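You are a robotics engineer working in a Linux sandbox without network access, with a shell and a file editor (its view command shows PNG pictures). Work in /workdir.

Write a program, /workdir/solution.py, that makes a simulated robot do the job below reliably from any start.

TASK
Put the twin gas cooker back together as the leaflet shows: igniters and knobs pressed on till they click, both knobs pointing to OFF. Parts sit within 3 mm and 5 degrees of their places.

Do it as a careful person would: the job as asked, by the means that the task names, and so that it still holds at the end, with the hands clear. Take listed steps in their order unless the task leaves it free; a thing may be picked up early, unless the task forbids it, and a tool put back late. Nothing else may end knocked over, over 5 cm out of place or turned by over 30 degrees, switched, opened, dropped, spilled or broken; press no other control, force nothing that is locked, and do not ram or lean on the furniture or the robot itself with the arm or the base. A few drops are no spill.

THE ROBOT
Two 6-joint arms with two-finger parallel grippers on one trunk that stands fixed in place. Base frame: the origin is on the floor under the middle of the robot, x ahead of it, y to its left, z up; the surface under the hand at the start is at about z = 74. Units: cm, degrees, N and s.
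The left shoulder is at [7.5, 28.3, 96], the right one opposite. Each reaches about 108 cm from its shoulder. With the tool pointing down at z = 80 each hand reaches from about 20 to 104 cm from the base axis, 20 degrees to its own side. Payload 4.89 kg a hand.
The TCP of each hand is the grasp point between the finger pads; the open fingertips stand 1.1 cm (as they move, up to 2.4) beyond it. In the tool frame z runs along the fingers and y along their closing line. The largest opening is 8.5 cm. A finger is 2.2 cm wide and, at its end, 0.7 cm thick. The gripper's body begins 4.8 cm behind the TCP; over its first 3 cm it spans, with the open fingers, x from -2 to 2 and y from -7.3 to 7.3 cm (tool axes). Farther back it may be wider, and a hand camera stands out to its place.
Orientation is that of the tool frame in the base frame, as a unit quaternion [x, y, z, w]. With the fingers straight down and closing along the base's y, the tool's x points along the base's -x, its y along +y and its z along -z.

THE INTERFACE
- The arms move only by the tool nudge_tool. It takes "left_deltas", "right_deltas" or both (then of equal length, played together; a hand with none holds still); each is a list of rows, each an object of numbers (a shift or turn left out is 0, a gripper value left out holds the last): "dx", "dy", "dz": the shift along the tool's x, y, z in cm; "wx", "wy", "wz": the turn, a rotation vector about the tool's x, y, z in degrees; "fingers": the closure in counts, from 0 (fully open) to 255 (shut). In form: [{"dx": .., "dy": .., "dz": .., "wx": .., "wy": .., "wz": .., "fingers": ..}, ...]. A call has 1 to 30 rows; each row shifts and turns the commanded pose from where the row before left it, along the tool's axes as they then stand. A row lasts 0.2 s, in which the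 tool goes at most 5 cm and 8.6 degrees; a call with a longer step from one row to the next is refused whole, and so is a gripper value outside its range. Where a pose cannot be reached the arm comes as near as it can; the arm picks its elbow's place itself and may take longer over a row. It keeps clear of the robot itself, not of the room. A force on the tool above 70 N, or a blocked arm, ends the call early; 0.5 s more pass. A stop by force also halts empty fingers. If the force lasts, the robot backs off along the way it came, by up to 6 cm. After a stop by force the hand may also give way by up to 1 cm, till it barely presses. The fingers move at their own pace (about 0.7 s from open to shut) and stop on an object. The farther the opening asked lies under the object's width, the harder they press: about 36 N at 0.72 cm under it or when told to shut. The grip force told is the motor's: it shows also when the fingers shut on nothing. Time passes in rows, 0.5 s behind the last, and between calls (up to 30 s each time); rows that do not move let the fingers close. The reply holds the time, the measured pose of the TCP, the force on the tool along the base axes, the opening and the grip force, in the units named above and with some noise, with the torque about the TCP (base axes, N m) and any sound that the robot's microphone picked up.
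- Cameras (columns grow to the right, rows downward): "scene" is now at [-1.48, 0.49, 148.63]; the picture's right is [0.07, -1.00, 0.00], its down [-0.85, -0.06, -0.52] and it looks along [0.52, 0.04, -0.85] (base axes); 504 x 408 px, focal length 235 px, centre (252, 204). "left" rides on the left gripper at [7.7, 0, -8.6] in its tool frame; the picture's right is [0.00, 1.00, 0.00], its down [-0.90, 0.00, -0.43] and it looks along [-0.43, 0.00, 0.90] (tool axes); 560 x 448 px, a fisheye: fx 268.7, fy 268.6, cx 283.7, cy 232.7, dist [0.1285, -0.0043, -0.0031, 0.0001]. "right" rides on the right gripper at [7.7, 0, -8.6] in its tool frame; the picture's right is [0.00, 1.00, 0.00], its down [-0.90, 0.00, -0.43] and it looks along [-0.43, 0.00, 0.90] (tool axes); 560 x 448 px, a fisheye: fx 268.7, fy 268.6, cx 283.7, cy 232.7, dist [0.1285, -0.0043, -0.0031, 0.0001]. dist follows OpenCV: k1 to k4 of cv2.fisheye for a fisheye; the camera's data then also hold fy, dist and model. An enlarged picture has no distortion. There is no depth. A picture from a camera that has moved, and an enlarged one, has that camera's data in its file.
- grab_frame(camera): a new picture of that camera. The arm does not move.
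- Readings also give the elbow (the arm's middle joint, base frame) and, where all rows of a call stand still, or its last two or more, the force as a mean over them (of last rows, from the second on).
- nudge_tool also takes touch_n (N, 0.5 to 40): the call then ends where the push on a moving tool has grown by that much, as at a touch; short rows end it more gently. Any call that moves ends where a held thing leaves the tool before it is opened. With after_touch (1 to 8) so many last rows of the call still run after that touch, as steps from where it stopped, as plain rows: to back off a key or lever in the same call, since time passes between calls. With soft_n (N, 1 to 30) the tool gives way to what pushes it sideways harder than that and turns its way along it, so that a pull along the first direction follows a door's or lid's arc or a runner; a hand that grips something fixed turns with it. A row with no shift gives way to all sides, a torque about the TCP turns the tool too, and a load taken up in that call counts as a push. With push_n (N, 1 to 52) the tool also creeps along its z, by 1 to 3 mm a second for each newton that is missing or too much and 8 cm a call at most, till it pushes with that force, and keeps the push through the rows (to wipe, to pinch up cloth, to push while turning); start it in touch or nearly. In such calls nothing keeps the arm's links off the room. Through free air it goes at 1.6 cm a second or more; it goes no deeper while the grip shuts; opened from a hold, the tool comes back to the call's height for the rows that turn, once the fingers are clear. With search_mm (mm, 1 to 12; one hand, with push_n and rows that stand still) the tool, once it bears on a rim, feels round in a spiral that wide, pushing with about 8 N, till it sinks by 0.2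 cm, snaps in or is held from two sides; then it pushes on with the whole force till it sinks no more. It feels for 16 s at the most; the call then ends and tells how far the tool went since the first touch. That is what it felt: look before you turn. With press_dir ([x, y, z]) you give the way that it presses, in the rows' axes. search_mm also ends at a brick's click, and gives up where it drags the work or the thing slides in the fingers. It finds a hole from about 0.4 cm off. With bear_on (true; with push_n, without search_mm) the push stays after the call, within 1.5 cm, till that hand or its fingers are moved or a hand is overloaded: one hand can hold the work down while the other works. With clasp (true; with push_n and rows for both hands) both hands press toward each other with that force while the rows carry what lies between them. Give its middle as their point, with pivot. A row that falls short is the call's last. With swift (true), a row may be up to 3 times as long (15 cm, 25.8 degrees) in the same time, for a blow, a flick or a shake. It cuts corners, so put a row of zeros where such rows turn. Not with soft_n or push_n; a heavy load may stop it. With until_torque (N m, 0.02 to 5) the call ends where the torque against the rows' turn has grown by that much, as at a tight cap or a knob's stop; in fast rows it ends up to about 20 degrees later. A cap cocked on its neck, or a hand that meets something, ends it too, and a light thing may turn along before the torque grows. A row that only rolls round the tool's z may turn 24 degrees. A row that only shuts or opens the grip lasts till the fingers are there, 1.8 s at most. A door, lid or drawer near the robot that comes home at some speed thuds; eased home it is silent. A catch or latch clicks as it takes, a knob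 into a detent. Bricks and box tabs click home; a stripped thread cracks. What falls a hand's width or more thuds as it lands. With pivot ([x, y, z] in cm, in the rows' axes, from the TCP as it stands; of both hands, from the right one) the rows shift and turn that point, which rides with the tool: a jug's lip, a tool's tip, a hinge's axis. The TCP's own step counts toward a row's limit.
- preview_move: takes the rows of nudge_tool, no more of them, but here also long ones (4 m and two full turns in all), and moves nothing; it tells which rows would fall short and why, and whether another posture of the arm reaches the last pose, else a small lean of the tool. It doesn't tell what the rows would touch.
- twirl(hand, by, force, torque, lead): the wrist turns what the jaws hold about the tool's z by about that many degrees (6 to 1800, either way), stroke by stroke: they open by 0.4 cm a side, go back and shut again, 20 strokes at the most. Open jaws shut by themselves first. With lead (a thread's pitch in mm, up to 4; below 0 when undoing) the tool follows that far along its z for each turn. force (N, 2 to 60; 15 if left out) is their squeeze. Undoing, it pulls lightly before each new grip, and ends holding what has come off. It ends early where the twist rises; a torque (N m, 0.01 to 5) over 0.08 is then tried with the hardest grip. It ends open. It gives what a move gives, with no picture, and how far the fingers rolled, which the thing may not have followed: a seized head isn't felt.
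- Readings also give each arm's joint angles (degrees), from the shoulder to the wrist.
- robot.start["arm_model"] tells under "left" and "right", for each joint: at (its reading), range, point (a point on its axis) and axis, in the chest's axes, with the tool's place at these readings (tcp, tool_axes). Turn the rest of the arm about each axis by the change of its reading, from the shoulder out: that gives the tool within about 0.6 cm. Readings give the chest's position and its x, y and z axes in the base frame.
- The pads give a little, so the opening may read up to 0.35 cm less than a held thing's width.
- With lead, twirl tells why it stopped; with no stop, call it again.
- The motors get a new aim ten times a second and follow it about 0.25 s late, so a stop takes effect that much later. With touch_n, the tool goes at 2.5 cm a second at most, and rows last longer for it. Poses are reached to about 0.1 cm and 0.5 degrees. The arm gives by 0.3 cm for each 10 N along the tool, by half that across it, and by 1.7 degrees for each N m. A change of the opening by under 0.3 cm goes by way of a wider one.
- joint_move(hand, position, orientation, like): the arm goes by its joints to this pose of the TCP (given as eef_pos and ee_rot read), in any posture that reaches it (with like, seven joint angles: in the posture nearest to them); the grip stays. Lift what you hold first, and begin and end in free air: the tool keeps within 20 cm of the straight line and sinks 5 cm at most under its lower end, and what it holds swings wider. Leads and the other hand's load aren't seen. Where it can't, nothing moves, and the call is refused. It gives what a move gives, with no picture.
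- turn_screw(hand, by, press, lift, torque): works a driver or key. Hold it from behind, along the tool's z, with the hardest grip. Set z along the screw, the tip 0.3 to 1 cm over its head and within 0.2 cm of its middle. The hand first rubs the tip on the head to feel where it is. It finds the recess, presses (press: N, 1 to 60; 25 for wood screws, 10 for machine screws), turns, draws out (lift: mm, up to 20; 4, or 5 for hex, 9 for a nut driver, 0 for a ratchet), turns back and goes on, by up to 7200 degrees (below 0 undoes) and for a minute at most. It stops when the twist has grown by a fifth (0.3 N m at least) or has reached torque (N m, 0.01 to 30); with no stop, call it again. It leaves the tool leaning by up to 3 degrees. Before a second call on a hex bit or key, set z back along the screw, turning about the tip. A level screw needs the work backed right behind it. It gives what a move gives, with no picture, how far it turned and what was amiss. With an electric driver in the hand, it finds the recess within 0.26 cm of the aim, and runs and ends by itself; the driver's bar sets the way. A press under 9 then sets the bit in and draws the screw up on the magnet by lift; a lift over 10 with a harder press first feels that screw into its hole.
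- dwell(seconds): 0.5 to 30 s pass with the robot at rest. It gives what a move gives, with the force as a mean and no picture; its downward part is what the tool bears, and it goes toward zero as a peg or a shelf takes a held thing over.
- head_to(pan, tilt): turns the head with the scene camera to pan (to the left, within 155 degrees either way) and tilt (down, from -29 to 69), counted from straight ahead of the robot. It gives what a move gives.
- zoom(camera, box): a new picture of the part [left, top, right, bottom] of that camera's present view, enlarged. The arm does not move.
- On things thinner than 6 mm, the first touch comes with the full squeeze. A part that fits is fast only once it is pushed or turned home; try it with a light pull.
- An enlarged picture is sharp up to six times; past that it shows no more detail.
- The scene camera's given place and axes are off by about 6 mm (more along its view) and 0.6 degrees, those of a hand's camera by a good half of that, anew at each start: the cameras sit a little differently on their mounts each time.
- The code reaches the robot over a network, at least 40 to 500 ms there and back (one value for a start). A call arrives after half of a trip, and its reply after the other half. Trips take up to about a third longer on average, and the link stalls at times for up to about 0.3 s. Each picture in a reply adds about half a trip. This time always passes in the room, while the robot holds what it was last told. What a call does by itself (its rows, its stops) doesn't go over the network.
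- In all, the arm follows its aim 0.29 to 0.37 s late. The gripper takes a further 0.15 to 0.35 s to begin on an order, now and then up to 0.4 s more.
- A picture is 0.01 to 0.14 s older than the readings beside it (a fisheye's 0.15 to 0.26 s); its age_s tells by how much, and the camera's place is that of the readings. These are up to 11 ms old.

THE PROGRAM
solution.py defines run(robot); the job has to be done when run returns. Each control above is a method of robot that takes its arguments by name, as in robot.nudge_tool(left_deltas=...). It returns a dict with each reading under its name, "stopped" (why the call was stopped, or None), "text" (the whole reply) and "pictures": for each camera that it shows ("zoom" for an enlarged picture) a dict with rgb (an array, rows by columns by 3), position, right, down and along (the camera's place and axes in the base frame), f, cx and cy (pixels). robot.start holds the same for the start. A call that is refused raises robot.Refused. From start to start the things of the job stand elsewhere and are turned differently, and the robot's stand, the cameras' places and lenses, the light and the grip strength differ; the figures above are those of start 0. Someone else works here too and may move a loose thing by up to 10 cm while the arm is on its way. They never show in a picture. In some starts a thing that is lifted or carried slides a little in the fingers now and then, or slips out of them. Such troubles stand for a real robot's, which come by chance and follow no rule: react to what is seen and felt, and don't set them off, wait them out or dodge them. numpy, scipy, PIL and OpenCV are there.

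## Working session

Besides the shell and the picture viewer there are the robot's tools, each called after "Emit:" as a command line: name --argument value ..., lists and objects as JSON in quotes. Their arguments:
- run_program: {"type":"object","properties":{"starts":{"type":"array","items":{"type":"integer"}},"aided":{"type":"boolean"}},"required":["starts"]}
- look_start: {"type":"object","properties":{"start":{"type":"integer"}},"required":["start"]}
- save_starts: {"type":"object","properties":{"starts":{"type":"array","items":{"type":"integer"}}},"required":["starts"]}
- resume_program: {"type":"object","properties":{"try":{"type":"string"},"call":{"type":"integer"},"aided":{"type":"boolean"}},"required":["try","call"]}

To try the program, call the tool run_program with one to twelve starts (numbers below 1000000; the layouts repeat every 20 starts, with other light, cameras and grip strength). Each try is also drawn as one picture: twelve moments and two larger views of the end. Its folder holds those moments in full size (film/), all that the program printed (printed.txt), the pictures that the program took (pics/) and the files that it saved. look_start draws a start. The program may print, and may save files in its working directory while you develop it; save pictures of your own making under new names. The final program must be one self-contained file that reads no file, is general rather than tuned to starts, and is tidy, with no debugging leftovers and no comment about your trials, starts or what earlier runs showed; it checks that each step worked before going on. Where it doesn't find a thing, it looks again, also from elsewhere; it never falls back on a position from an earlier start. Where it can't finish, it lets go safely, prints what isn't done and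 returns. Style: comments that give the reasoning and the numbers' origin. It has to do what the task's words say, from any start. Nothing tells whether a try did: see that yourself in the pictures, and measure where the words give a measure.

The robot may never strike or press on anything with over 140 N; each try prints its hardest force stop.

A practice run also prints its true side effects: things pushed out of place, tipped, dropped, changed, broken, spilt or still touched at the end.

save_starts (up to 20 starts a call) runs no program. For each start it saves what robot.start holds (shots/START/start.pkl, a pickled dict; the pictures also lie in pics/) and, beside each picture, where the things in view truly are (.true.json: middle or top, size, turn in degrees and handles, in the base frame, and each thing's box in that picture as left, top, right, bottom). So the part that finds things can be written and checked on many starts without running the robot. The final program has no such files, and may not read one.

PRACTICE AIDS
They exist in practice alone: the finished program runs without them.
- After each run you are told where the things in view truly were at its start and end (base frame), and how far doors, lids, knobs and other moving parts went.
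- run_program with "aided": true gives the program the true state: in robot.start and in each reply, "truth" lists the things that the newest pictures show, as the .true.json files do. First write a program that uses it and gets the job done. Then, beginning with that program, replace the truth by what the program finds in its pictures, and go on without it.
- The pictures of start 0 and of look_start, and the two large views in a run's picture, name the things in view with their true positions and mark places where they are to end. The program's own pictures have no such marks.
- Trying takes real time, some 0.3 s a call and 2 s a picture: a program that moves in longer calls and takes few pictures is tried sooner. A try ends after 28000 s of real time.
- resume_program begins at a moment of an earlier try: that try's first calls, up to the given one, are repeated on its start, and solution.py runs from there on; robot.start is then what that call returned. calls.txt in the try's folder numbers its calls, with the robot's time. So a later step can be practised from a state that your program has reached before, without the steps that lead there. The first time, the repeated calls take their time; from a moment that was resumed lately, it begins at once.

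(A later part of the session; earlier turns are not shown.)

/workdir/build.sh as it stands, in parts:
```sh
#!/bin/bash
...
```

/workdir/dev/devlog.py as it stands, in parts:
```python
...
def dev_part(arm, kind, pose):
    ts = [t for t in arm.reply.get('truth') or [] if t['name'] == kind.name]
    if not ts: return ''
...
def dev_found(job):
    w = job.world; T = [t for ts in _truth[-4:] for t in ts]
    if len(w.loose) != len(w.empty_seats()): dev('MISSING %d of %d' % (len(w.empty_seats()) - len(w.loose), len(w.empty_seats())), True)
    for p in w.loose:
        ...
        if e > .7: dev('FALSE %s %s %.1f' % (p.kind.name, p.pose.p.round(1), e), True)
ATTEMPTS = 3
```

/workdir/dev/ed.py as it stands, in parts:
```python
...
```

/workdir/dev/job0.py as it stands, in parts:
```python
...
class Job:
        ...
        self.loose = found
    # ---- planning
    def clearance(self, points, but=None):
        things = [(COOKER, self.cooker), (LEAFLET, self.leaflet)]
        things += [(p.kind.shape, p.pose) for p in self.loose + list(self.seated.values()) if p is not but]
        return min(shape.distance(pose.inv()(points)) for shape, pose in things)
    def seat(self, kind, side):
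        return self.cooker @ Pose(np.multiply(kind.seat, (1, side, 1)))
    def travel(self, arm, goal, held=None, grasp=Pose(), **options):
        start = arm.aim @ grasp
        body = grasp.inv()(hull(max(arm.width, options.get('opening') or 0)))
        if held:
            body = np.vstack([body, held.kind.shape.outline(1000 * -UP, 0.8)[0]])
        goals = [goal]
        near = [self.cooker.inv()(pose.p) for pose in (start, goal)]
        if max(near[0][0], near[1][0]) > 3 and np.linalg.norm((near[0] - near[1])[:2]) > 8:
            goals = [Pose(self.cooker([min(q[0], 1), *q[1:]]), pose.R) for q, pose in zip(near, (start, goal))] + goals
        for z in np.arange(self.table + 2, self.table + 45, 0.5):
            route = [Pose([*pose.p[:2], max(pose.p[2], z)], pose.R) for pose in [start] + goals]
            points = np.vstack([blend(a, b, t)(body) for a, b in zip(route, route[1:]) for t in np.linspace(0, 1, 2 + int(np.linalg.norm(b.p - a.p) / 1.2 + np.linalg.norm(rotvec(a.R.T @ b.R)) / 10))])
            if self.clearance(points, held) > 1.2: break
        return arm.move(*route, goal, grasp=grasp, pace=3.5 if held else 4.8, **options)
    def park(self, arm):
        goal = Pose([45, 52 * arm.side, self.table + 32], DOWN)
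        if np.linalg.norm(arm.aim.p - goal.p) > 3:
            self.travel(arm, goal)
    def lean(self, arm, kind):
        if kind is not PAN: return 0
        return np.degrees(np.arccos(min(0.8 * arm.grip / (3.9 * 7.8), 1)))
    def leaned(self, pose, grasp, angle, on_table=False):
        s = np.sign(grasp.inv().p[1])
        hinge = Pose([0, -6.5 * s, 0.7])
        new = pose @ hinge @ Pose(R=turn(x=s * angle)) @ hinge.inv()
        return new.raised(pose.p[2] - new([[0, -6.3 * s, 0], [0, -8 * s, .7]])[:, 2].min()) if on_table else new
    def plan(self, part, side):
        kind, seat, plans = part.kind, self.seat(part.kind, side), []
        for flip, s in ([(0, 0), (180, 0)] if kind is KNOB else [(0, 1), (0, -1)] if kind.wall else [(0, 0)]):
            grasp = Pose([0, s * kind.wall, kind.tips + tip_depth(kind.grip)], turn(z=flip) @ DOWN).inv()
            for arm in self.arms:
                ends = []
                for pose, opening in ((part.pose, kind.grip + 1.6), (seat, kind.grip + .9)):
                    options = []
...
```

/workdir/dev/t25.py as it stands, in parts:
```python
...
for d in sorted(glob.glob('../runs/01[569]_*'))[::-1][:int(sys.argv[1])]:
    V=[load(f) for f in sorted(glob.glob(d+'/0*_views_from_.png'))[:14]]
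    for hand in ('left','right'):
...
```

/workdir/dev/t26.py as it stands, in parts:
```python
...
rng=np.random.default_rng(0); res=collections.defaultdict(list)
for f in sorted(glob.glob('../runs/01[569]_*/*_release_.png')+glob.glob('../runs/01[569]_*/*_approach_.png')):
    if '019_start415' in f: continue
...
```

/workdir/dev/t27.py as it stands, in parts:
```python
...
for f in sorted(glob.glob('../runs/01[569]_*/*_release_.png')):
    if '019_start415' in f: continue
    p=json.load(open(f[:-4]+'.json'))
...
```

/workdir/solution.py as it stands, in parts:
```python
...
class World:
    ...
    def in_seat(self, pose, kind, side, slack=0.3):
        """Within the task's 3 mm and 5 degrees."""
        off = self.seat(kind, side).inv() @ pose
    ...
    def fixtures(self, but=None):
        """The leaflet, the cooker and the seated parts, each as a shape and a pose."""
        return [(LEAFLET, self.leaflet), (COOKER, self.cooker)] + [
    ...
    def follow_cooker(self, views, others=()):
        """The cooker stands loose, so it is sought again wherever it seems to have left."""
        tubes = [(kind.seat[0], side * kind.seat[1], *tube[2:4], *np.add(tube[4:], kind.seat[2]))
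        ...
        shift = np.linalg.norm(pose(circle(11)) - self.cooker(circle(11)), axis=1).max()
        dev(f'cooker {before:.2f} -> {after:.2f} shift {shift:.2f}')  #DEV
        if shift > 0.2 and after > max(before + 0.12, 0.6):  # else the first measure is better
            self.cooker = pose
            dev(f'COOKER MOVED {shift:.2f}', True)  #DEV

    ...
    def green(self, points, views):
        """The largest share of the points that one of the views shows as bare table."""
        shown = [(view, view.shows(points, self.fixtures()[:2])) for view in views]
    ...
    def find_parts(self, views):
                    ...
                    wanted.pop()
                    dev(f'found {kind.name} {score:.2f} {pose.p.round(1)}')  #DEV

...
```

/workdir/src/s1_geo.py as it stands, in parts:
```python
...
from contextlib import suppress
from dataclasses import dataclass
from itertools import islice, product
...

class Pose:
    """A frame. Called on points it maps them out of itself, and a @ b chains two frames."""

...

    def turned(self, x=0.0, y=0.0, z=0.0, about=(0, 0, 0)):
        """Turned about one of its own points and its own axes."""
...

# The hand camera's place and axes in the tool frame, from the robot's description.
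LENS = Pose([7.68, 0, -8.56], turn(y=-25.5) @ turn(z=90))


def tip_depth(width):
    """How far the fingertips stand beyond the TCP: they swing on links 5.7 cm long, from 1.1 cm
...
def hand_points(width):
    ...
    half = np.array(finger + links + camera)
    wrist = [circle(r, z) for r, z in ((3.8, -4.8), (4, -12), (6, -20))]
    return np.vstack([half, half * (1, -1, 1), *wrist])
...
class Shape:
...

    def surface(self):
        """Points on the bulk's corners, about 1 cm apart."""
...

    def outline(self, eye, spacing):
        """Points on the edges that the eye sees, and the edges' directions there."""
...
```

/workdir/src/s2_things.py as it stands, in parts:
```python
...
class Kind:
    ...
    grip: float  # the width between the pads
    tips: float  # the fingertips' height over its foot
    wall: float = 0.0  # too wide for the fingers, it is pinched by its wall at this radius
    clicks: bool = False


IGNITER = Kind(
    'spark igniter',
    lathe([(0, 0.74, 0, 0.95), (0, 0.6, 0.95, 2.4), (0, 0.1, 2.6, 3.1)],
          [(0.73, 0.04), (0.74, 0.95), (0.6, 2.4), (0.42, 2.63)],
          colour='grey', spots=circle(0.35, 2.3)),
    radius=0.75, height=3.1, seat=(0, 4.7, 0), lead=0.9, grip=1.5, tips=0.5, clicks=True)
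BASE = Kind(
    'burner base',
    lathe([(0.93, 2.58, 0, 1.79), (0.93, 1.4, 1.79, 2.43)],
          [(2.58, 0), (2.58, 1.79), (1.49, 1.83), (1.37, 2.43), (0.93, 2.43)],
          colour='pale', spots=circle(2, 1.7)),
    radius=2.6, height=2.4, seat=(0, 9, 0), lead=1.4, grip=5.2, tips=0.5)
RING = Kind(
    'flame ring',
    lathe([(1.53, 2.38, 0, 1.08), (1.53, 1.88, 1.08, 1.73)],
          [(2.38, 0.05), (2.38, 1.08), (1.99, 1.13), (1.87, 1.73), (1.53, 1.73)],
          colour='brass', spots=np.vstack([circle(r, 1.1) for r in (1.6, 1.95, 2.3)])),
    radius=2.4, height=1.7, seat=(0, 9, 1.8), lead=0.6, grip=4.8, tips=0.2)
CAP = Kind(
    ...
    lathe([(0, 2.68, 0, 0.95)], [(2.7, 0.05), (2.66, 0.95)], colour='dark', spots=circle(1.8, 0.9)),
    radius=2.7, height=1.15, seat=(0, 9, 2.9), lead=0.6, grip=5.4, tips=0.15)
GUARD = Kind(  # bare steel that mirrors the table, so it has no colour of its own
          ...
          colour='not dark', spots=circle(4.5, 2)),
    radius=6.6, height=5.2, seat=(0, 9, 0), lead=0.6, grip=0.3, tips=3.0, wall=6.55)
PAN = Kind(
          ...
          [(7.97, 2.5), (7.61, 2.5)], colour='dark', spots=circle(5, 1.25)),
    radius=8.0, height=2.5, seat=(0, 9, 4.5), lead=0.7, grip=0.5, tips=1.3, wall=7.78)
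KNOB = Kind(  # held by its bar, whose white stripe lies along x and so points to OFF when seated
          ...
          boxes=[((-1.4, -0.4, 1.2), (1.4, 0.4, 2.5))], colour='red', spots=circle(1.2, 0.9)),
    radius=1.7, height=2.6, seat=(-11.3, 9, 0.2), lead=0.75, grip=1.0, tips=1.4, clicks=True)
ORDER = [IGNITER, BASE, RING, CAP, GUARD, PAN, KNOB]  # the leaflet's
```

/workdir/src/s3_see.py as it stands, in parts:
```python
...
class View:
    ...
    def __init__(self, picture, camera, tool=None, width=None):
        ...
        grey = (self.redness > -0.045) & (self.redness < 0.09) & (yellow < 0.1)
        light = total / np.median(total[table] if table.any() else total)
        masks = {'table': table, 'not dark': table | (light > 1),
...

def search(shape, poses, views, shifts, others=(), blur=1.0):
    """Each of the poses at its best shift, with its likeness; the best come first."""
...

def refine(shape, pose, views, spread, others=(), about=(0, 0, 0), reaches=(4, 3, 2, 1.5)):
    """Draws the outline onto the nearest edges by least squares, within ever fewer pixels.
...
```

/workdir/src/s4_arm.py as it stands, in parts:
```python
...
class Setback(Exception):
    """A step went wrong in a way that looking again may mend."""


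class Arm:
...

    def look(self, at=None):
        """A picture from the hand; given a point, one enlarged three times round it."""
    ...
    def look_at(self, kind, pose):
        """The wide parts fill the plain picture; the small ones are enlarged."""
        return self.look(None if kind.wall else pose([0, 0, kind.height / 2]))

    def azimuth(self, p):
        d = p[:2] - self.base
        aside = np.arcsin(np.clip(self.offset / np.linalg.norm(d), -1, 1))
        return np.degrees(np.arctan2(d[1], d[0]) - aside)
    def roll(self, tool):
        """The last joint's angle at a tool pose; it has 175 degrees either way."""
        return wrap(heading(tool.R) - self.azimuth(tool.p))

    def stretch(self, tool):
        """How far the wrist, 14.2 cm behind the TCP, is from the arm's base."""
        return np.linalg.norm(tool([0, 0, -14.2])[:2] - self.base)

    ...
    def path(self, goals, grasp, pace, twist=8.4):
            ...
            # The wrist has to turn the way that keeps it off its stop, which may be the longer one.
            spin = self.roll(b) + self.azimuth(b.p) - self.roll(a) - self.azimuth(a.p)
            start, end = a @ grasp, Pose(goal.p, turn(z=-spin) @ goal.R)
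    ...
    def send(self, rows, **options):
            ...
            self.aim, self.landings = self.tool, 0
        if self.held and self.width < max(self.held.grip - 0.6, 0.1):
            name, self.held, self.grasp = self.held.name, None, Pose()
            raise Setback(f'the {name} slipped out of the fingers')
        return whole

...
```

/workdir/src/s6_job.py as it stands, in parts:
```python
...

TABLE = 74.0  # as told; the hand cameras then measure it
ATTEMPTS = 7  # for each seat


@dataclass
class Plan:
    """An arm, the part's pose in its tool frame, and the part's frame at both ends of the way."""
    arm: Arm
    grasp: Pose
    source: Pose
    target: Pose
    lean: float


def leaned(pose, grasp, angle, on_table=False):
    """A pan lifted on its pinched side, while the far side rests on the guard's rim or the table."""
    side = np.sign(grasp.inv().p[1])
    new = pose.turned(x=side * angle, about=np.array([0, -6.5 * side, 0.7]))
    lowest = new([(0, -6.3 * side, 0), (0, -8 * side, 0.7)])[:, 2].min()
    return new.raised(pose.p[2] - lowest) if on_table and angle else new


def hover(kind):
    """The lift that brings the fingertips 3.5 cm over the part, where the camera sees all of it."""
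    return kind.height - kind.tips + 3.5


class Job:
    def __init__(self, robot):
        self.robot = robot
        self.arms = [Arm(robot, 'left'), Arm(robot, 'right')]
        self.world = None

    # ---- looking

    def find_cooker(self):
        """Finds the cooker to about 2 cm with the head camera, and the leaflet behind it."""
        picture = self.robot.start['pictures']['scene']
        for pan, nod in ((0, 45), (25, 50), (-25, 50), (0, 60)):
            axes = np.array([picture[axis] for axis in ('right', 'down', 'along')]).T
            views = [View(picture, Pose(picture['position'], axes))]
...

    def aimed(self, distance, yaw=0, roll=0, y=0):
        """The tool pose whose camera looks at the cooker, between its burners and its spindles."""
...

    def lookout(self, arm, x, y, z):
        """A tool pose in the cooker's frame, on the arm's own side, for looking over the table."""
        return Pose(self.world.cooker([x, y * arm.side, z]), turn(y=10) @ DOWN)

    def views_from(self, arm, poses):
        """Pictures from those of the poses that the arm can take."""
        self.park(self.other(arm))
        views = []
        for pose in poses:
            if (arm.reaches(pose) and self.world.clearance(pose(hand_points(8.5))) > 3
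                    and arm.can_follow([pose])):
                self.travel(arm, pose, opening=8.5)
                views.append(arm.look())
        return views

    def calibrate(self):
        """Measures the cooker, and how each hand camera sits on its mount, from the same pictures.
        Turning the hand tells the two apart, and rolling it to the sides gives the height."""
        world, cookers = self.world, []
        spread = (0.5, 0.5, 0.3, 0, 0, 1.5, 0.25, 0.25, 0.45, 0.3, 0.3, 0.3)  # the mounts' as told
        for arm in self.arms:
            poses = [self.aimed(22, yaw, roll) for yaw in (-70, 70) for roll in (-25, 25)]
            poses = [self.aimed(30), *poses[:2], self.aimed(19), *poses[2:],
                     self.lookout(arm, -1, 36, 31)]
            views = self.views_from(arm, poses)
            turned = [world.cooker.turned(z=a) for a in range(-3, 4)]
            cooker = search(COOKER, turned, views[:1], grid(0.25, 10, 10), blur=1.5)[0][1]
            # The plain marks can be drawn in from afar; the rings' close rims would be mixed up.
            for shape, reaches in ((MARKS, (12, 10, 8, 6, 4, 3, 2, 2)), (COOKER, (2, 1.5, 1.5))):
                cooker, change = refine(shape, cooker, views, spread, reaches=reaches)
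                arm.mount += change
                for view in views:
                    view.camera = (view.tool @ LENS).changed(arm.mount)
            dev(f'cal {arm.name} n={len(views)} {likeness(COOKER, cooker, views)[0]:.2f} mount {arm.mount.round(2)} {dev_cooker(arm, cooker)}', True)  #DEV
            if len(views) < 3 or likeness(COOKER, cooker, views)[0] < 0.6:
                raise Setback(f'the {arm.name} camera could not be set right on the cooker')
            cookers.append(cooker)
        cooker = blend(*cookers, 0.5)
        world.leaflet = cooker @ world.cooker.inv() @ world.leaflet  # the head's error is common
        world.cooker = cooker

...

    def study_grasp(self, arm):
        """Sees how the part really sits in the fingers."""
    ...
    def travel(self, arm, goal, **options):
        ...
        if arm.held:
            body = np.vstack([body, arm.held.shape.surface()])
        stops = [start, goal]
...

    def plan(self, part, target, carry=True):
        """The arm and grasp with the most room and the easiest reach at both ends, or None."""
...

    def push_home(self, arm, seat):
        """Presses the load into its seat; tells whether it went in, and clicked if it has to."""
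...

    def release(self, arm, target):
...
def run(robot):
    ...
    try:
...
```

View /workdir/pics/m1.png

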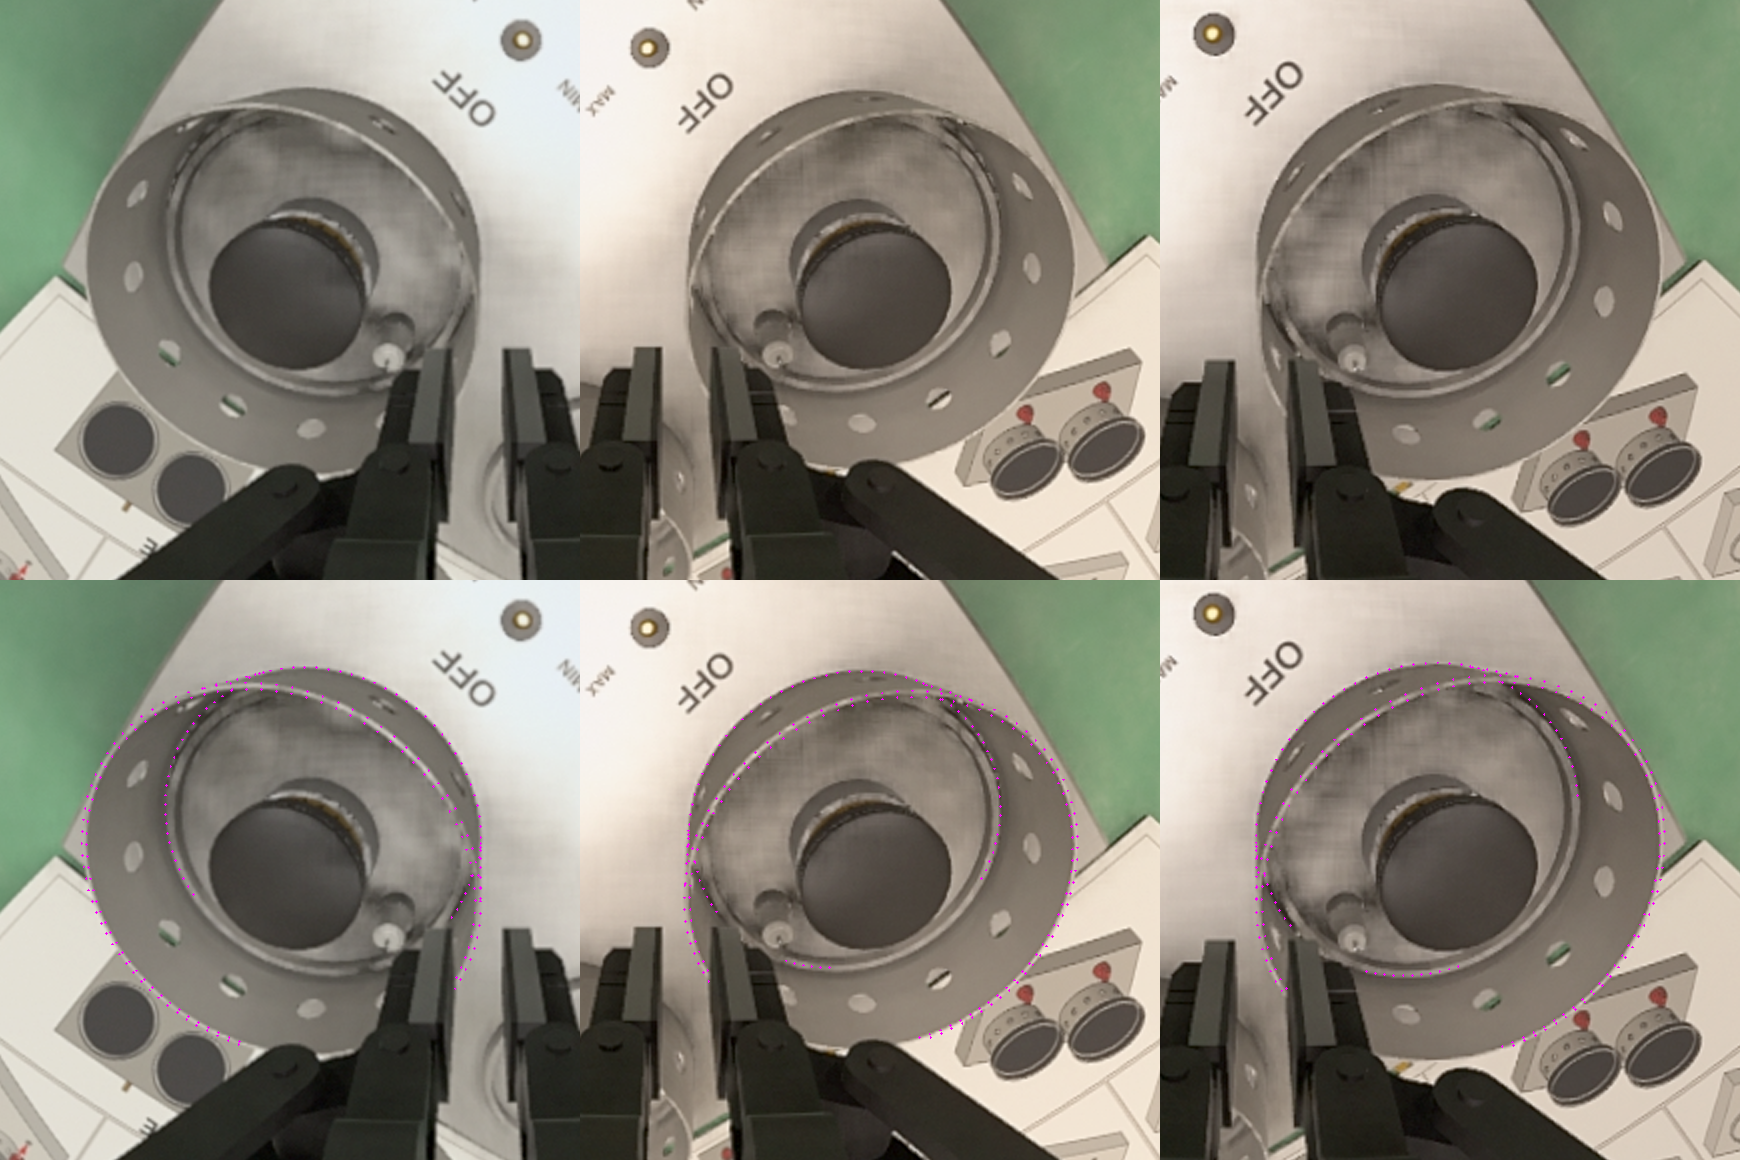

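```bash
cd /workdir/dev && cat > t28.py <<'E'
from u2 import *
import collections
R=collections.defaultdict(list)
for f in sorted(glob.glob('../runs/01[569]_*/*.png')):
    if 'film' in f or '019_start415' in f: continue
    p=json.load(open(f[:-4]+'.json'))
    if not np.any(p['mount']) or not p['truth']: continue
    if 'views_from' not in f and 'release' not in f and 'approach' not in f and 'study' not in f: continue
    v=load(f); parts=[q for q in true_parts(v.truth)]
    red,green,blue=np.moveaxis(v.rgb,-1,0); total=red+green+blue+15; table=v.redness<-.03
    light=total/np.median(total[table] if table.any() else total)
    for kind,true,t in parts:
        if t['tilt']>2: continue
        if any(apart(true,pp)<3 and ORDER.index(k)>ORDER.index(kind) and k is not GUARD for k,pp,_ in parts): continue
        others=[(k.shape,p) for k,p,tt in parts if tt is not t]
        if 'views_from' not in f and apart(true,v.tool)>kind.wall+1: continue
        sh=kind.shape; c=sh.colour; sh.colour=None; s=likeness(sh,true,[v],others=others)[0]; sh.colour=c
        if s<.5: continue
        sp=true(sh.spots); sp=sp[v.shows(sp,others)]
        if len(sp)<3: continue
        l=sample(light.astype(np.float32),v.project(sp))[:,0]; ab=sample(total,v.project(sp))[:,0]/3
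        R[kind.name,'cooker' if true.p[2]>76 else 'table','zoom' if v.dist is None else 'plain'].append((v.coloured(c,sp),np.percentile(l,33),np.percentile(l,67),np.percentile(ab,33),np.percentile(ab,67),table.mean()))
for k in sorted(R):
    r=np.array(R[k]); print('%-14s %-6s %-5s n=%3d share min %.2f p2 %.2f | light33 max %.2f p98 %.2f | light67 min %.2f p2 %.2f | abs33 max %3.0f abs67 min %3.0f | table min %.3f'%(*k,len(r),r[:,0].min(),np.percentile(r[:,0],2),r[:,1].max(),np.percentile(r[:,1],98),r[:,2].min(),np.percentile(r[:,2],2),r[:,3].max(),r[:,4].min(),r[:,5].min()))
E
time python3 t28.py
```

```text
burner base    cooker plain n= 68 share min 0.93 p2 0.96 | light33 max 1.89 p98 1.88 | light67 min 1.21 p2 1.22 | abs33 max 240 abs67 min 144 | table min 0.291
burner base    cooker zoom  n= 68 share min 0.53 p2 0.58 | light33 max 7.38 p98 5.63 | light67 min 0.96 p2 1.07 | abs33 max 178 abs67 min  84 | table min 0.000
burner base    table  plain n=173 share min 0.89 p2 0.99 | light33 max 2.36 p98 2.28 | light67 min 1.02 p2 1.14 | abs33 max 260 abs67 min 122 | table min 0.286
burner base    table  zoom  n= 39 share min 0.83 p2 0.90 | light33 max 2.77 p98 2.43 | light67 min 1.60 p2 1.61 | abs33 max 210 abs67 min 114 | table min 0.586
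burner cap     cooker plain n=155 share min 0.92 p2 0.96 | light33 max 0.52 p98 0.51 | light67 min 0.50 p2 0.50 | abs33 max  78 abs67 min  52 | table min 0.310
burner cap     cooker zoom  n= 67 share min 0.00 p2 0.12 | light33 max 2.96 p98 1.09 | light67 min 0.29 p2 0.30 | abs33 max  46 abs67 min  25 | table min 0.000
burner cap     table  plain n=264 share min 0.83 p2 0.92 | light33 max 0.72 p98 0.70 | light67 min 0.44 p2 0.47 | abs33 max 102 abs67 min  44 | table min 0.286
burner cap     table  zoom  n= 33 share min 1.00 p2 1.00 | light33 max 0.59 p98 0.56 | light67 min 0.38 p2 0.40 | abs33 max  55 abs67 min  26 | table min 0.760
crepe pan      cooker plain n=187 share min 1.00 p2 1.00 | light33 max 0.55 p98 0.51 | light67 min 0.37 p2 0.38 | abs33 max  75 abs67 min  40 | table min 0.275
crepe pan      table  plain n=326 share min 0.75 p2 0.88 | light33 max 0.78 p98 0.77 | light67 min 0.37 p2 0.38 | abs33 max 117 abs67 min  37 | table min 0.286
flame ring     cooker plain n= 36 share min 0.97 p2 0.98 | light33 max 0.80 p98 0.71 | light67 min 0.57 p2 0.57 | abs33 max  89 abs67 min  59 | table min 0.314
flame ring     cooker zoom  n= 66 share min 0.92 p2 0.95 | light33 max 4.22 p98 3.24 | light67 min 0.54 p2 0.55 | abs33 max  70 abs67 min  43 | table min 0.000
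flame ring     table  plain n=238 share min 0.30 p2 0.43 | light33 max 1.78 p98 1.60 | light67 min 0.48 p2 0.50 | abs33 max 227 abs67 min  46 | table min 0.286
flame ring     table  zoom  n= 33 share min 0.84 p2 0.85 | light33 max 1.19 p98 1.17 | light67 min 0.60 p2 0.61 | abs33 max 102 abs67 min  48 | table min 0.733
gas knob       cooker plain n=112 share min 0.92 p2 0.92 | light33 max 0.87 p98 0.85 | light67 min 0.58 p2 0.62 | abs33 max 125 abs67 min  66 | table min 0.347
gas knob       cooker zoom  n= 55 share min 0.78 p2 0.79 | light33 max 4.80 p98 2.17 | light67 min 0.19 p2 0.30 | abs33 max  62 abs67 min  19 | table min 0.001
gas knob       table  plain n=537 share min 0.83 p2 0.90 | light33 max 1.35 p98 1.28 | light67 min 0.58 p2 0.67 | abs33 max 174 abs67 min  63 | table min 0.286
gas knob       table  zoom  n= 28 share min 0.92 p2 0.92 | light33 max 1.24 p98 1.23 | light67 min 0.54 p2 0.55 | abs33 max 139 abs67 min  42 | table min 0.595
spark igniter  cooker plain n=200 share min 1.00 p2 1.00 | light33 max 2.05 p98 2.00 | light67 min 1.44 p2 1.51 | abs33 max 258 abs67 min 161 | table min 0.291
spark igniter  cooker zoom  n= 69 share min 0.85 p2 0.92 | light33 max 20.32 p98 13.33 | light67 min 0.39 p2 0.42 | abs33 max 181 abs67 min  33 | table min 0.000
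spark igniter  table  plain n=116 share min 0.97 p2 0.99 | light33 max 2.12 p98 2.09 | light67 min 1.46 p2 1.58 | abs33 max 259 abs67 min 181 | table min 0.286
spark igniter  table  zoom  n= 38 share min 1.00 p2 1.00 | light33 max 2.17 p98 2.04 | light67 min 1.15 p2 1.20 | abs33 max 177 abs67 min  88 | table min 0.432
wind guard     cooker plain n=128 share min 0.00 p2 0.09 | light33 max 1.22 p98 1.18 | light67 min 0.73 p2 0.74 | abs33 max 153 abs67 min  79 | table min 0.283
wind guard     table  plain n=276 share min 0.00 p2 0.00 | light33 max 1.02 p98 1.00 | light67 min 0.60 p2 0.63 | abs33 max 140 abs67 min  61 | table min 0.286
real	1m7.702s
user	1m3.510s
sys	0m3.952s
```

```bash
cd /workdir/dev && python3 - <<'E'
import pickle,numpy as np
np.set_printoptions(precision=2,suppress=True)
st=pickle.load(open('../shots/0/start.pkl','rb'))
for h in ('left','right'):
    m=st['arm_model'][h]
    for k,v in m.items(): print(h,k,np.array(v).round(2).tolist())
import json,glob
for l in (7,8,14,19):
    T={(t['name'],*t['centre']) for f in glob.glob(f'../shots/{l}/pics/*.true.json') for t in json.load(open(f))['things']}
    print(l,[t for t in T if np.hypot(t[1]-7.5,abs(t[2])-28.3)<27 or t[1]>85])
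E
ls ../runs/019_start400/film; cat exp1.py
```

```text
left at [-6.18, 12.05, 0.0, 91.91, 103.98, 89.98, -6.17]
left range [[-170.0, 170.0], [-95.0, 112.0], [0.0, 0.0], [2.0, 164.0], [-66.0, 273.0], [-170.0, 170.0], [-175.0, 175.0]]
left point [[6.0, 42.0, 0.0], [7.49, 28.28, 0.0], [7.49, 28.28, 0.0], [14.9, 42.26, 41.56], [52.72, 46.35, 32.1], [54.09, 33.73, 32.1], [64.03, 34.8, 22.11]]
left axis [[0.0, 0.0, -1.0], [-0.11, 0.99, 0.0], [0.0, 0.0, 0.0], [-0.11, 0.99, 0.0], [0.11, -0.99, 0.0], [0.99, 0.11, 0.0], [-0.0, 0.0, 1.0]]
00_0s.png
01_26s.png
02_60s.png
03_83s.png
04_107s.png
05_186s.png
06_238s.png
07_333s.png
08_412s.png
09_511s.png
10_707s.png
11_778s.png

def run(robot):
    job = Job(robot); job.find_cooker(); L, R = job.arms
    def test(arm, tool):
        rows = arm.rows(arm.path([tool.raised(12), tool], Pose(), 1000, 60))
        t = robot.preview_move(**{f'{arm.name}_deltas': rows})['text']
        if 'fall short' not in t: return 'ok'
        m = re.findall(r'row (\d+): ([^;]*); short by ([0-9.]+)', t)
        return '%s/%d:%s:%s' % (m[0][0], len(rows), m[0][1].replace('the arm would meet ', '').replace(' (1 is at the shoulder)', '').replace(' at its end', '').replace("the robot's ", ''), m[-1][2]) if m else t[:200]
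    for a in job.arms: job.park(a)
    for p in ((27.6, 34.3), (27.5, 39.3), (24, 42)):
        p = np.array([*p, 76.3]); az = np.degrees(np.arctan2(*(p[:2] - L.base)[::-1]))
        print(p, 'right', [(y, test(R, Pose(p, turn(z=y) @ DOWN))) for y in (-30, 75, 160)])
        for s in (0, 10, 20, 30, 40):
            out = []
            for y in (0, 180, 60, -60):
                t = Pose(p, turn(z=az) @ turn(y=s) @ turn(z=y) @ DOWN); out.append((y, test(L, t)))
            print('  left slant', s, 'stretch %.1f' % L.stretch(t), out)
    for park in ((20, 85, 106), (45, 52, 130)):
        L.move(Pose(park, turn(z=40) @ DOWN))
        print('park', L.tool.p, [[test(R, Pose((*p, 76.3), turn(z=y) @ DOWN)) for y in (-30, 75)] for p in ((27.6, 34.3), (27.5, 39.3), (24, 42))])Traceback (most recent call last):
  File "<stdin>", line 6, in <module>
numpy._core._exceptions._UFuncOutputCastingError: Cannot cast ufunc 'multiply' output from dtype('float64') to dtype('bool') with casting rule 'same_kind'
```

```bash
cd /workdir && cp -r src dev/src_v1 && cd dev && cat > p1.py <<'E'
from ed import *
sub('s1_geo.py',
("""    def turned(self, x=0.0""", """    def back(self, distance):
        \"\"\"A tool drawn back along its fingers.\"\"\"
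        return self @ Pose((0, 0, -distance))

    def turned(self, x=0.0"""),
("""def tip_depth(width):""", """WRIST = 24.2  # from the TCP back to where the last two joints' axes cross


def tip_depth(width):"""),
("""# The hand camera's place and axes in the tool frame, from the robot's description.
LENS = Pose([7.68, 0, -8.56], turn(y=-25.5) @ turn(z=90))


""", """# The hand camera's place and axes in the tool frame, from the robot's description.
LENS = Pose([7.68, 0, -8.56], turn(y=-25.5) @ turn(z=90))
"""),
("((3.8, -4.8), (4, -12), (6, -20))]", "((3.8, -4.8), (4, -12), (6, -20), (14, -WRIST))]"),
("""class Pose:
""", """def tilts(step, most):
    \"\"\"Turns that point a part's axis all round, a step apart and up to the given tilt.\"\"\"
    return np.array([turn(*angle * way) for angle in range(0, most + 1, step)
                     for way in circle(1, count=max(1, round(360 * np.sin(np.radians(angle)) / step)))])


class Pose:
"""))
between('s1_geo.py', "    def surface(self):", "    def outline(self, eye", '''    def points(self, step):
        """Points all over the bulk, a step apart at most."""
        def span(a, b):
            return np.linspace(a, b, 2 + int((b - a) / step))

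        rings = [circle(r, z, max(12, int(6.3 * r / min(step, 1)))) + (x, y, 0)
                 for x, y, inner, outer, low, high in self.tubes
                 for r in span(inner, outer) for z in span(low, high)]
        faces = [np.stack(np.meshgrid(span(*x), span(*y), z), -1).reshape(-1, 3)
                 for x, y, z in self.boxes.transpose(0, 2, 1)]
        return np.vstack(rings + faces)

''')
sub('s2_things.py',
("""    tips: float  # the fingertips' height over its foot
""", """    tips: float  # the fingertips' height over its foot
    waist: tuple  # the height and the width at which it is taken aslant
"""),
("""    clicks: bool = False

""", """    clicks: bool = False

    @property
    def middle(self):
        return UP * self.height / 2


@dataclass(eq=False)
class Part:
    kind: Kind
    pose: Pose
    clicked: bool = False

    @property
    def middle(self):
        return self.pose(self.kind.middle)

"""),
("lead=0.9, grip=1.5, tips=0.5, clicks=True)", "lead=0.9, grip=1.5, tips=0.5, waist=(1.85, 1.2),\n    clicks=True)"),
("grip=5.2, tips=0.5)", "grip=5.2, tips=0.5, waist=(0.9, 5.2))"),
("grip=4.8, tips=0.2)", "grip=4.8, tips=0.2, waist=(0.55, 4.8))"),
("grip=5.4, tips=0.15)", "grip=5.4, tips=0.15, waist=(0.55, 5.4))"),
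("grip=0.3, tips=3.0, wall=6.55)", "grip=0.3, tips=3.0, waist=(3.6, 0.3),\n    wall=6.55)"),
("grip=0.5, tips=1.3, wall=7.78)", "grip=0.5, tips=1.3, waist=(1.85, 0.5),\n    wall=7.78)"),
("grip=1.0, tips=1.4, clicks=True)", "grip=1.0, tips=1.4, waist=(0.5, 3.4),\n    clicks=True)"))
between('s3_see.py', "        light = total / np.median", "                 'brass'", '''        # Brightness is judged against the table's. Black paint has up to 0.8 of it in glare, cast
        # metal 1.0 or more, and steel in shade 0.6. A close picture may show too little table.
        blind = table.mean() < 0.2
        light = total / np.median(total[table | blind])
        masks = {'table': table, 'not dark': table | blind | (light > 0.55), 'grey': grey,
                 'pale': grey & (blind | (light > 0.7)), 'dark': grey & (blind | (light < 1.1)),
''')
between('s3_see.py', "def search(", "def refine(", '''def best(found):
    """Pairs of a score and a pose, the highest score first."""
    return sorted(found, key=lambda item: -item[0])


def search(shape, poses, views, shifts, others=(), blur=1.0, peaks=1):
    """Each of the poses at its best shift, or at its best few, with the likeness there."""
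    found = []
    for pose in poses:
        scores = likeness(shape, pose, views, shifts, others, blur)
        for _ in range(peaks):
            shift = shifts[scores.argmax()]
            found.append((scores.max(), Pose(pose.p + shift, pose.R)))
            scores[np.linalg.norm(shifts - shift, axis=1) < 0.25] = -1
    return best(found)


''')
s=open('/workdir/src/s3_see.py').read().rstrip('\n')+'''


def align(cooker, views):
    """A first estimate of the cooker's pose and of the camera's shift on its mount. A shift of the
    cooker is the same in all views, while the camera's turns with the hand; each view tells the
    difference of the two, across its line of sight."""
    rows, seen = [np.diag([0.1, 0.1, 0.3, 0.3, 0.3, 0.3])], [np.zeros(6)]  # both are small
    for view in views:
        shift = search(COOKER, [cooker], [view], grid(0.15, 3, 3), blur=2)[0][1].p - cooker.p
        sight = unit(cooker.p - view.camera.p)
        across = np.eye(3) - np.outer(sight, sight)
        rows.append(across @ np.c_[np.eye(3), -view.camera.R])
        seen.append(across @ shift)
    shifts = np.linalg.lstsq(np.vstack(rows), np.concatenate(seen), rcond=None)[0]
    return Pose(cooker.p + shifts[:3], cooker.R), np.r_[shifts[3:], 0, 0, 0]


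def nearest(views, point, count=2):
    return sorted(views, key=lambda view: np.linalg.norm((view.camera.p - point)[:2]))[:count]


'''
open('/workdir/src/s3_see.py','w').write(s)
sub('s4_arm.py',
('''    """A step went wrong in a way that looking again may mend."""
''','''    """A step went wrong in a way that looking again may mend; a part may have been lost in it."""

    def __init__(self, text, lost=None):
        super().__init__(text)
        self.lost = lost
'''),
("pose([0, 0, kind.height / 2]))", "pose(kind.middle))"),
('''    def azimuth(self, p):
        d = p[:2] - self.base
''','''    def azimuth(self, tool):
        d = tool.back(WRIST).p[:2] - self.base
'''),
("self.azimuth(tool.p))", "self.azimuth(tool))"),
('''"""How far the wrist, 14.2 cm behind the TCP, is from the arm's base."""
        return np.linalg.norm(tool([0, 0, -14.2])[:2] - self.base)''','''"""How far the wrist is from the arm's base."""
        return np.linalg.norm(tool.back(WRIST).p[:2] - self.base)'''),
("self.roll(b) + self.azimuth(b.p) - self.roll(a) - self.azimuth(a.p)", "self.roll(b) + self.azimuth(b) - self.roll(a) - self.azimuth(a)"),
('''        if self.held and self.width < max(self.held.grip - 0.6, 0.1):
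            name, self.held, self.grasp = self.held.name, None, Pose()
            raise Setback(f'the {name} slipped out of the fingers')
''','''        if self.held and (self.width < 0.1 or 'left the tool' in self.reply['text']):
            part, self.held, self.grasp = Part(self.held, self.load), None, Pose()
            raise Setback(f'the {part.kind.name} slipped out of the fingers', part)
'''))
E
python3 p1.py && grep -h "left the tool" ../runs/016_start329/log.txt | head -2 | cut -c1-400; python3 - <<'E'
import pickle
st=pickle.load(open('/workdir/shots/0/start.pkl','rb')); print(repr(st.get('text'))[:300]); print([k for k in st])
E
```

```text
    travel/move r t 199.8 [38.6, -7.69, 83.68] y11 t0.3 F [-1.7, 0.5, 0.4] T [-0.01, -0.19, -0.01] w 0.04  stopped in row 7 (right hand): the held thing left the tool; the comma 
    travel/move r t 256.2 [50.97, -8.33, 85.62] y38 t0.2 F [-1.2, 0.1, 0.6] T [0.0, -0.08, 0.02] w 0.0  stopped in row 11 (right hand): the held thing left the tool; the comm 
'time_s: 0.0\nleft_eef_pos: [64.02, 34.78, 103.9]\nleft_ee_rot: [0.0, 1.0, 0.0, 0.0]\nleft_contact_force: [-1.2, 0.3, -1.3]\nleft_torque: [0.01, 0.04, -0.02]\nleft_width: 8.55\nleft_gripper_force: 0.0\nleft_joint angles: [-6.2, 12.1, 0.0, 91.9, 104.0, 90.0, -6.2]\nleft_elbow: [14.85, 42.32, 137.62]\
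['stopped', 'text', 'time_s', 'left_eef_pos', 'left_ee_rot', 'left_contact_force', 'left_torque', 'left_width', 'left_gripper_force', 'left_joint angles', 'left_elbow', 'right_eef_pos', 'right_ee_rot', 'right_contact_force', 'right_torque', 'right_width', 'right_gripper_force', 'right_joint angles', 'right_elbow', 'chest position', 'chest axes', 'head pan, tilt', 'pictures', 'arm_model']
```

```bash
cd /workdir/dev && python3 - <<'E'
from ed import *
sub('s4_arm.py',("'left the tool' in self.reply['text']","'left the tool' in str(self.reply['stopped'])"))
E
cat > ../src/s5_world.py <<'E'
# ---------------------------------------------------------------- what stands on the table

SURE = 0.45  # a thing's likeness is 0.6 to 0.95 in its true place; clutter seldom reaches this


class Relief:
    """A height map of the known things, on which a fallen part of some kind can be laid."""

    def __init__(self, world, kind):
        self.kind, self.table = kind, world.table
        self.step = 0.5 if kind.wall else 0.25
        self.size = int(320 / self.step)  # wide enough for all that the arms reach
        self.heights = np.full(self.size ** 2, self.table, np.float32)
        for shape, pose in world.things():
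            points = pose(shape.points(0.7 * self.step))
            np.maximum.at(self.heights, self.cells(points + 160), points[:, 2])
        # Turns so close that the rim moves by half a centimetre from one to the next. The guard
        # is the same either way up, and a pan on its face couldn't be taken anyway.
        angle = 5 if kind.wall else 10
        self.turns = tilts(angle, 90 if kind.wall else 180)
        axes = self.turns[:, :, 2]
        self.neighbours = axes @ axes.T > np.cos(np.radians(1.6 * angle))
        body, self.undersides = kind.shape.points(0.7 * self.step) - kind.middle, []
        for R in self.turns:
            points = body[np.argsort(body @ R[2])] @ R.T
            cells, lowest = np.unique(self.cells(points), return_index=True)
            self.undersides.append((cells, points[lowest, 2].astype(np.float32)))

    def cells(self, points):
        return np.round(points[:, :2] / self.step).astype(int) @ (self.size, 1)

    def rests(self, square, reach):
        """The ways in which the part can lie with its middle over a square, as poses, each with its
        shifts. It lies still where no slightly different turn would bring its middle lower."""
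        middles = grid(self.step, reach, reach) + square
        under = self.cells(middles + 160)[:, None]
        heights = np.array([(self.heights[under + cells] - depths).max(1)
                            for cells, depths in self.undersides])
        for R, z, neighbours in zip(self.turns, heights, self.neighbours):
            still = (z < heights[neighbours].min(0) + 0.03) & (z < self.table + 20)
            if still.any():
                places = np.c_[middles[still, :2], z[still]]
                yield Pose(places.mean(0) - R @ self.kind.middle, R), places - places.mean(0)


class World:
    """Where the cooker, the leaflet and the parts are. A part is loose, seated, or lost since it
    was last seen. A seat is a kind and a side: 1 for the left burner and -1 for the right."""

    def __init__(self, cooker, leaflet):
        self.cooker, self.leaflet = cooker, leaflet
        self.loose, self.seated, self.lost = [], [], []
        self.views = []  # of the last look round

    @property
    def table(self):
        return self.cooker.p[2] - COOKER_HEIGHT

    def seat(self, kind, side):
        return self.cooker @ Pose(np.multiply(kind.seat, (1, side, 1)))

    def empty_seats(self):
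        return [(kind, side) for kind in ORDER for side in (-1, 1)
                if (kind, side) not in self.seated]

    def in_seat(self, pose, kind, side, slack=0.3):
        """Within the task's 3 mm and 5 degrees."""
        off = self.seat(kind, side).inv() @ pose
        return (np.hypot(*off.p[:2]) < slack and abs(off.p[2]) < 0.3 and tilt(off.R) < 4
                and (kind is not KNOB or abs(heading(off.R)) < 5))

    def stands(self, part):
        """Upright on the table."""
        return abs(part.pose.p[2] - self.table) < 0.4 and tilt(part.pose.R) < 5

    def enter(self, part, slack=0.3):
        """Books a part that has been seen from near as seated or as loose."""
        seats = [seat for seat in self.empty_seats()
                 if seat[0] is part.kind and self.in_seat(part.pose, *seat, slack)]
        if seats and (part.clicked or not part.kind.clicks):
            self.seated += seats
        else:
            self.loose.append(Part(part.kind, part.pose))

    def lose(self, part):
        self.loose = [other for other in self.loose if other is not part]
        self.lost.append(part)

    def fixtures(self, but=None):
        """The leaflet, the cooker and the seated parts, each as a shape and a pose."""
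        return [(LEAFLET, self.leaflet), (COOKER, self.cooker)] + [
            (seat[0].shape, self.seat(*seat)) for seat in self.seated if seat != but]

    def things(self, but=None):
        return self.fixtures(but) + [(p.kind.shape, p.pose) for p in self.loose if p is not but]

    def clearance(self, points, but=None):
        return min(shape.distance(pose.inv()(points)) for shape, pose in self.things(but))

    def green(self, points):
        """The largest share of the points that one of the views shows as bare table."""
        shown = [(view, view.shows(points, self.fixtures()[:2])) for view in self.views]
        return max((view.coloured('table', points[seen]) * seen.mean()
                    for view, seen in shown if seen.any()), default=0)

    def free_spots(self, part):
        """Places of bare table with room for the part and the fingers, the nearest first."""
        radius, origin = part.kind.radius, np.r_[part.pose.p[:2], self.table]
        disc = np.vstack([circle(r, count=24) for r in np.linspace(1, radius + 3, 5)])
        for shift in sorted(grid(4, 48, 48), key=np.linalg.norm):
            points = origin + shift + disc
            beside = points[np.linalg.norm(points - origin, axis=1) > radius + 1]
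            if self.clearance(points, part) > 0.8 and self.green(beside) > 0.85:
                yield Pose(origin + shift)

    # ---- following what is known

    def follow_cooker(self, views, others=()):
        """The cooker stands loose, so it is sought again wherever it seems to have left."""
        tubes = [(kind.seat[0], side * kind.seat[1], *tube[2:4], *np.add(tube[4:], kind.seat[2]))
                 for kind, side in self.seated for tube in kind.shape.tubes]
        body = Shape(COOKER.tubes + tubes, COOKER.rims, COOKER.lines, COOKER.boxes)
        before = likeness(body, self.cooker, views, others=others)[0]
        angles, shifts, blur = ((-1, 0, 1), grid(0.12, 0.6, 0.6), 1) if before > 0.6 else (
            range(-16, 17, 2), grid(0.4, 12, 12), 2)
        turned = [self.cooker.turned(z=angle) for angle in angles]
        pose = search(body, turned, views, shifts, others, blur)[0][1]
        pose, _ = refine(body, pose, views, (0.5, 0.5, 0, 0, 0, 1.5), others)
        after = likeness(body, pose, views, others=others)[0]
        shift = np.linalg.norm(pose(circle(11)) - self.cooker(circle(11)), axis=1).max()
        dev(f'cooker {before:.2f} -> {after:.2f} shift {shift:.2f}')  #DEV
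        if shift > 0.2 and after > max(before + 0.12, 0.6):  # else the first measure is better
            self.cooker = pose
            dev(f'COOKER MOVED {shift:.2f}', True)  #DEV

    def locate(self, kind, pose, views, reach, others):
        """A part within reach of the pose: its likeness and its pose. One picture tells height and
        tilt poorly, so these are only changed if that fits clearly better."""
        rough = search(kind.shape, [pose], views, grid(0.1, reach, reach), others, peaks=4)
        as_it_was = best(settle(kind, pose, views, (0.3, 0.3, 0, 0, 0), others)
                         for _, pose in rough)[0]
        pose = as_it_was[1]
        cocked = [pose.turned(*angle * way[:2], about=kind.radius * way[[1, 0, 2]] * (1, -1, 0))
                  for way in circle(1, count=8) for angle in (3, 6, 10)]  # raised on one side
        pose = search(kind.shape, [pose, *cocked], views, grid(0.1, 0.4, 0.4), others, 1.5)[0][1]
        freely = settle(kind, pose, views, (0.3, 0.3, 0.2, 3, 3), others)
        return freely if freely[0] > as_it_was[0] + 0.08 else as_it_was

    def has_left(self, kind, pose, but):
        """Whether the views show the part's place, and the part isn't right in it."""
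        views, others = nearest(self.views, pose.p), self.things(but)
        if max(view.outline(kind.shape, pose, others)[2] for view in views) < 0.4:
            return False
        score, seen = self.locate(kind, pose, views, 0.5, others)
        off = pose.inv() @ seen
        dev(f'check {kind.name} {score:.2f} {off.p.round(2)} {tilt(off.R):.1f}')  #DEV
        return score < SURE or np.linalg.norm(off.p) > 0.4 or tilt(off.R) > 4

    def check_loose(self):
        for part in [part for part in self.loose if self.has_left(part.kind, part.pose, part)]:
            dev(f'LEFT {part.kind.name}', True)  #DEV
            self.lose(part)

    def check_seats(self):
        """Takes back the seats whose parts have left them, as far as these lie open to view."""
        def covered(kind, side):
            above = ORDER[ORDER.index(kind) + 1:-1] if kind is not IGNITER else [GUARD]
            return any((other, side) in self.seated for other in above
                       if (kind, other) != (CAP, GUARD))

        for seat in [seat for seat in self.seated
                     if not covered(*seat) and self.has_left(seat[0], self.seat(*seat), seat)]:
            dev(f'UNSEATED {seat[0].name} {seat[1]}', True)  #DEV
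            self.seated.remove(seat)
            self.lose(Part(seat[0], self.seat(*seat), clicked=True))

    # ---- finding what is not

    def squares(self, side):
        """The middles of squares that cover the table, the part of it under the cooker included."""
        middles = grid(side, 40, 75) + (self.cooker.p[0] - 5, self.cooker.p[1], self.table)
        return [p for p in middles if self.green(p + circle(10)) > 0.2
                or np.linalg.norm(p - self.cooker.p) < 20]

    def find_parts(self):
        """Searches for all the parts as they stand at first: upright on the table."""
        def has_room(kind, pose):
            return all(apart(pose, p.pose) > 0.8 * (kind.radius + p.kind.radius) for p in self.loose)

        self.loose, self.lost = [], []
        squares, others = self.squares(5), self.fixtures()
        # Those with a colour of their own come first, as the plainer ones also fit over them.
        for kind in (KNOB, RING, PAN, CAP, BASE, GUARD, IGNITER):
            rough = best(search(kind.shape, [Pose(p)], nearest(self.views, p), grid(0.35, 2.5, 2.5),
                                others, 1.2)[0] for p in squares)
            rough = [pose for _, pose in rough if has_room(kind, pose)][:10]
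            wanted = 2
            for score, pose in best(settle(kind, pose, nearest(self.views, pose.p),
                                           (0.5, 0.5, 0, 0, 0), others) for pose in rough):
                if (wanted and score > SURE and has_room(kind, pose)
                        and self.green(pose(circle(kind.radius + 1.2))) > 0.3):
                    self.loose.append(Part(kind, pose))
                    wanted -= 1
                    dev(f'found {kind.name} {score:.2f} {pose.p.round(1)}')  #DEV
            self.lost += [Part(kind, self.cooker) for _ in range(wanted)]

    def sightings(self, kind, squares, views):
        """The likeliest poses of a part that may lie any way up, and on anything, in the squares."""
        relief, others, rough = Relief(self, kind), self.things(), []
        blur = 2.5 if kind.wall else 1.5
        for square in squares:
            some = nearest(views, square, 3)
            found = best(search(kind.shape, [pose], some, shifts, others, blur)[0]
                         for pose, shifts in relief.rests(square, 2))
            rough += found[:max(2, 12 // len(squares))]
        # The map is too coarse to let a part sink into its seat.
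        seats = [self.seat(*seat) for seat in self.empty_seats() if seat[0] is kind]
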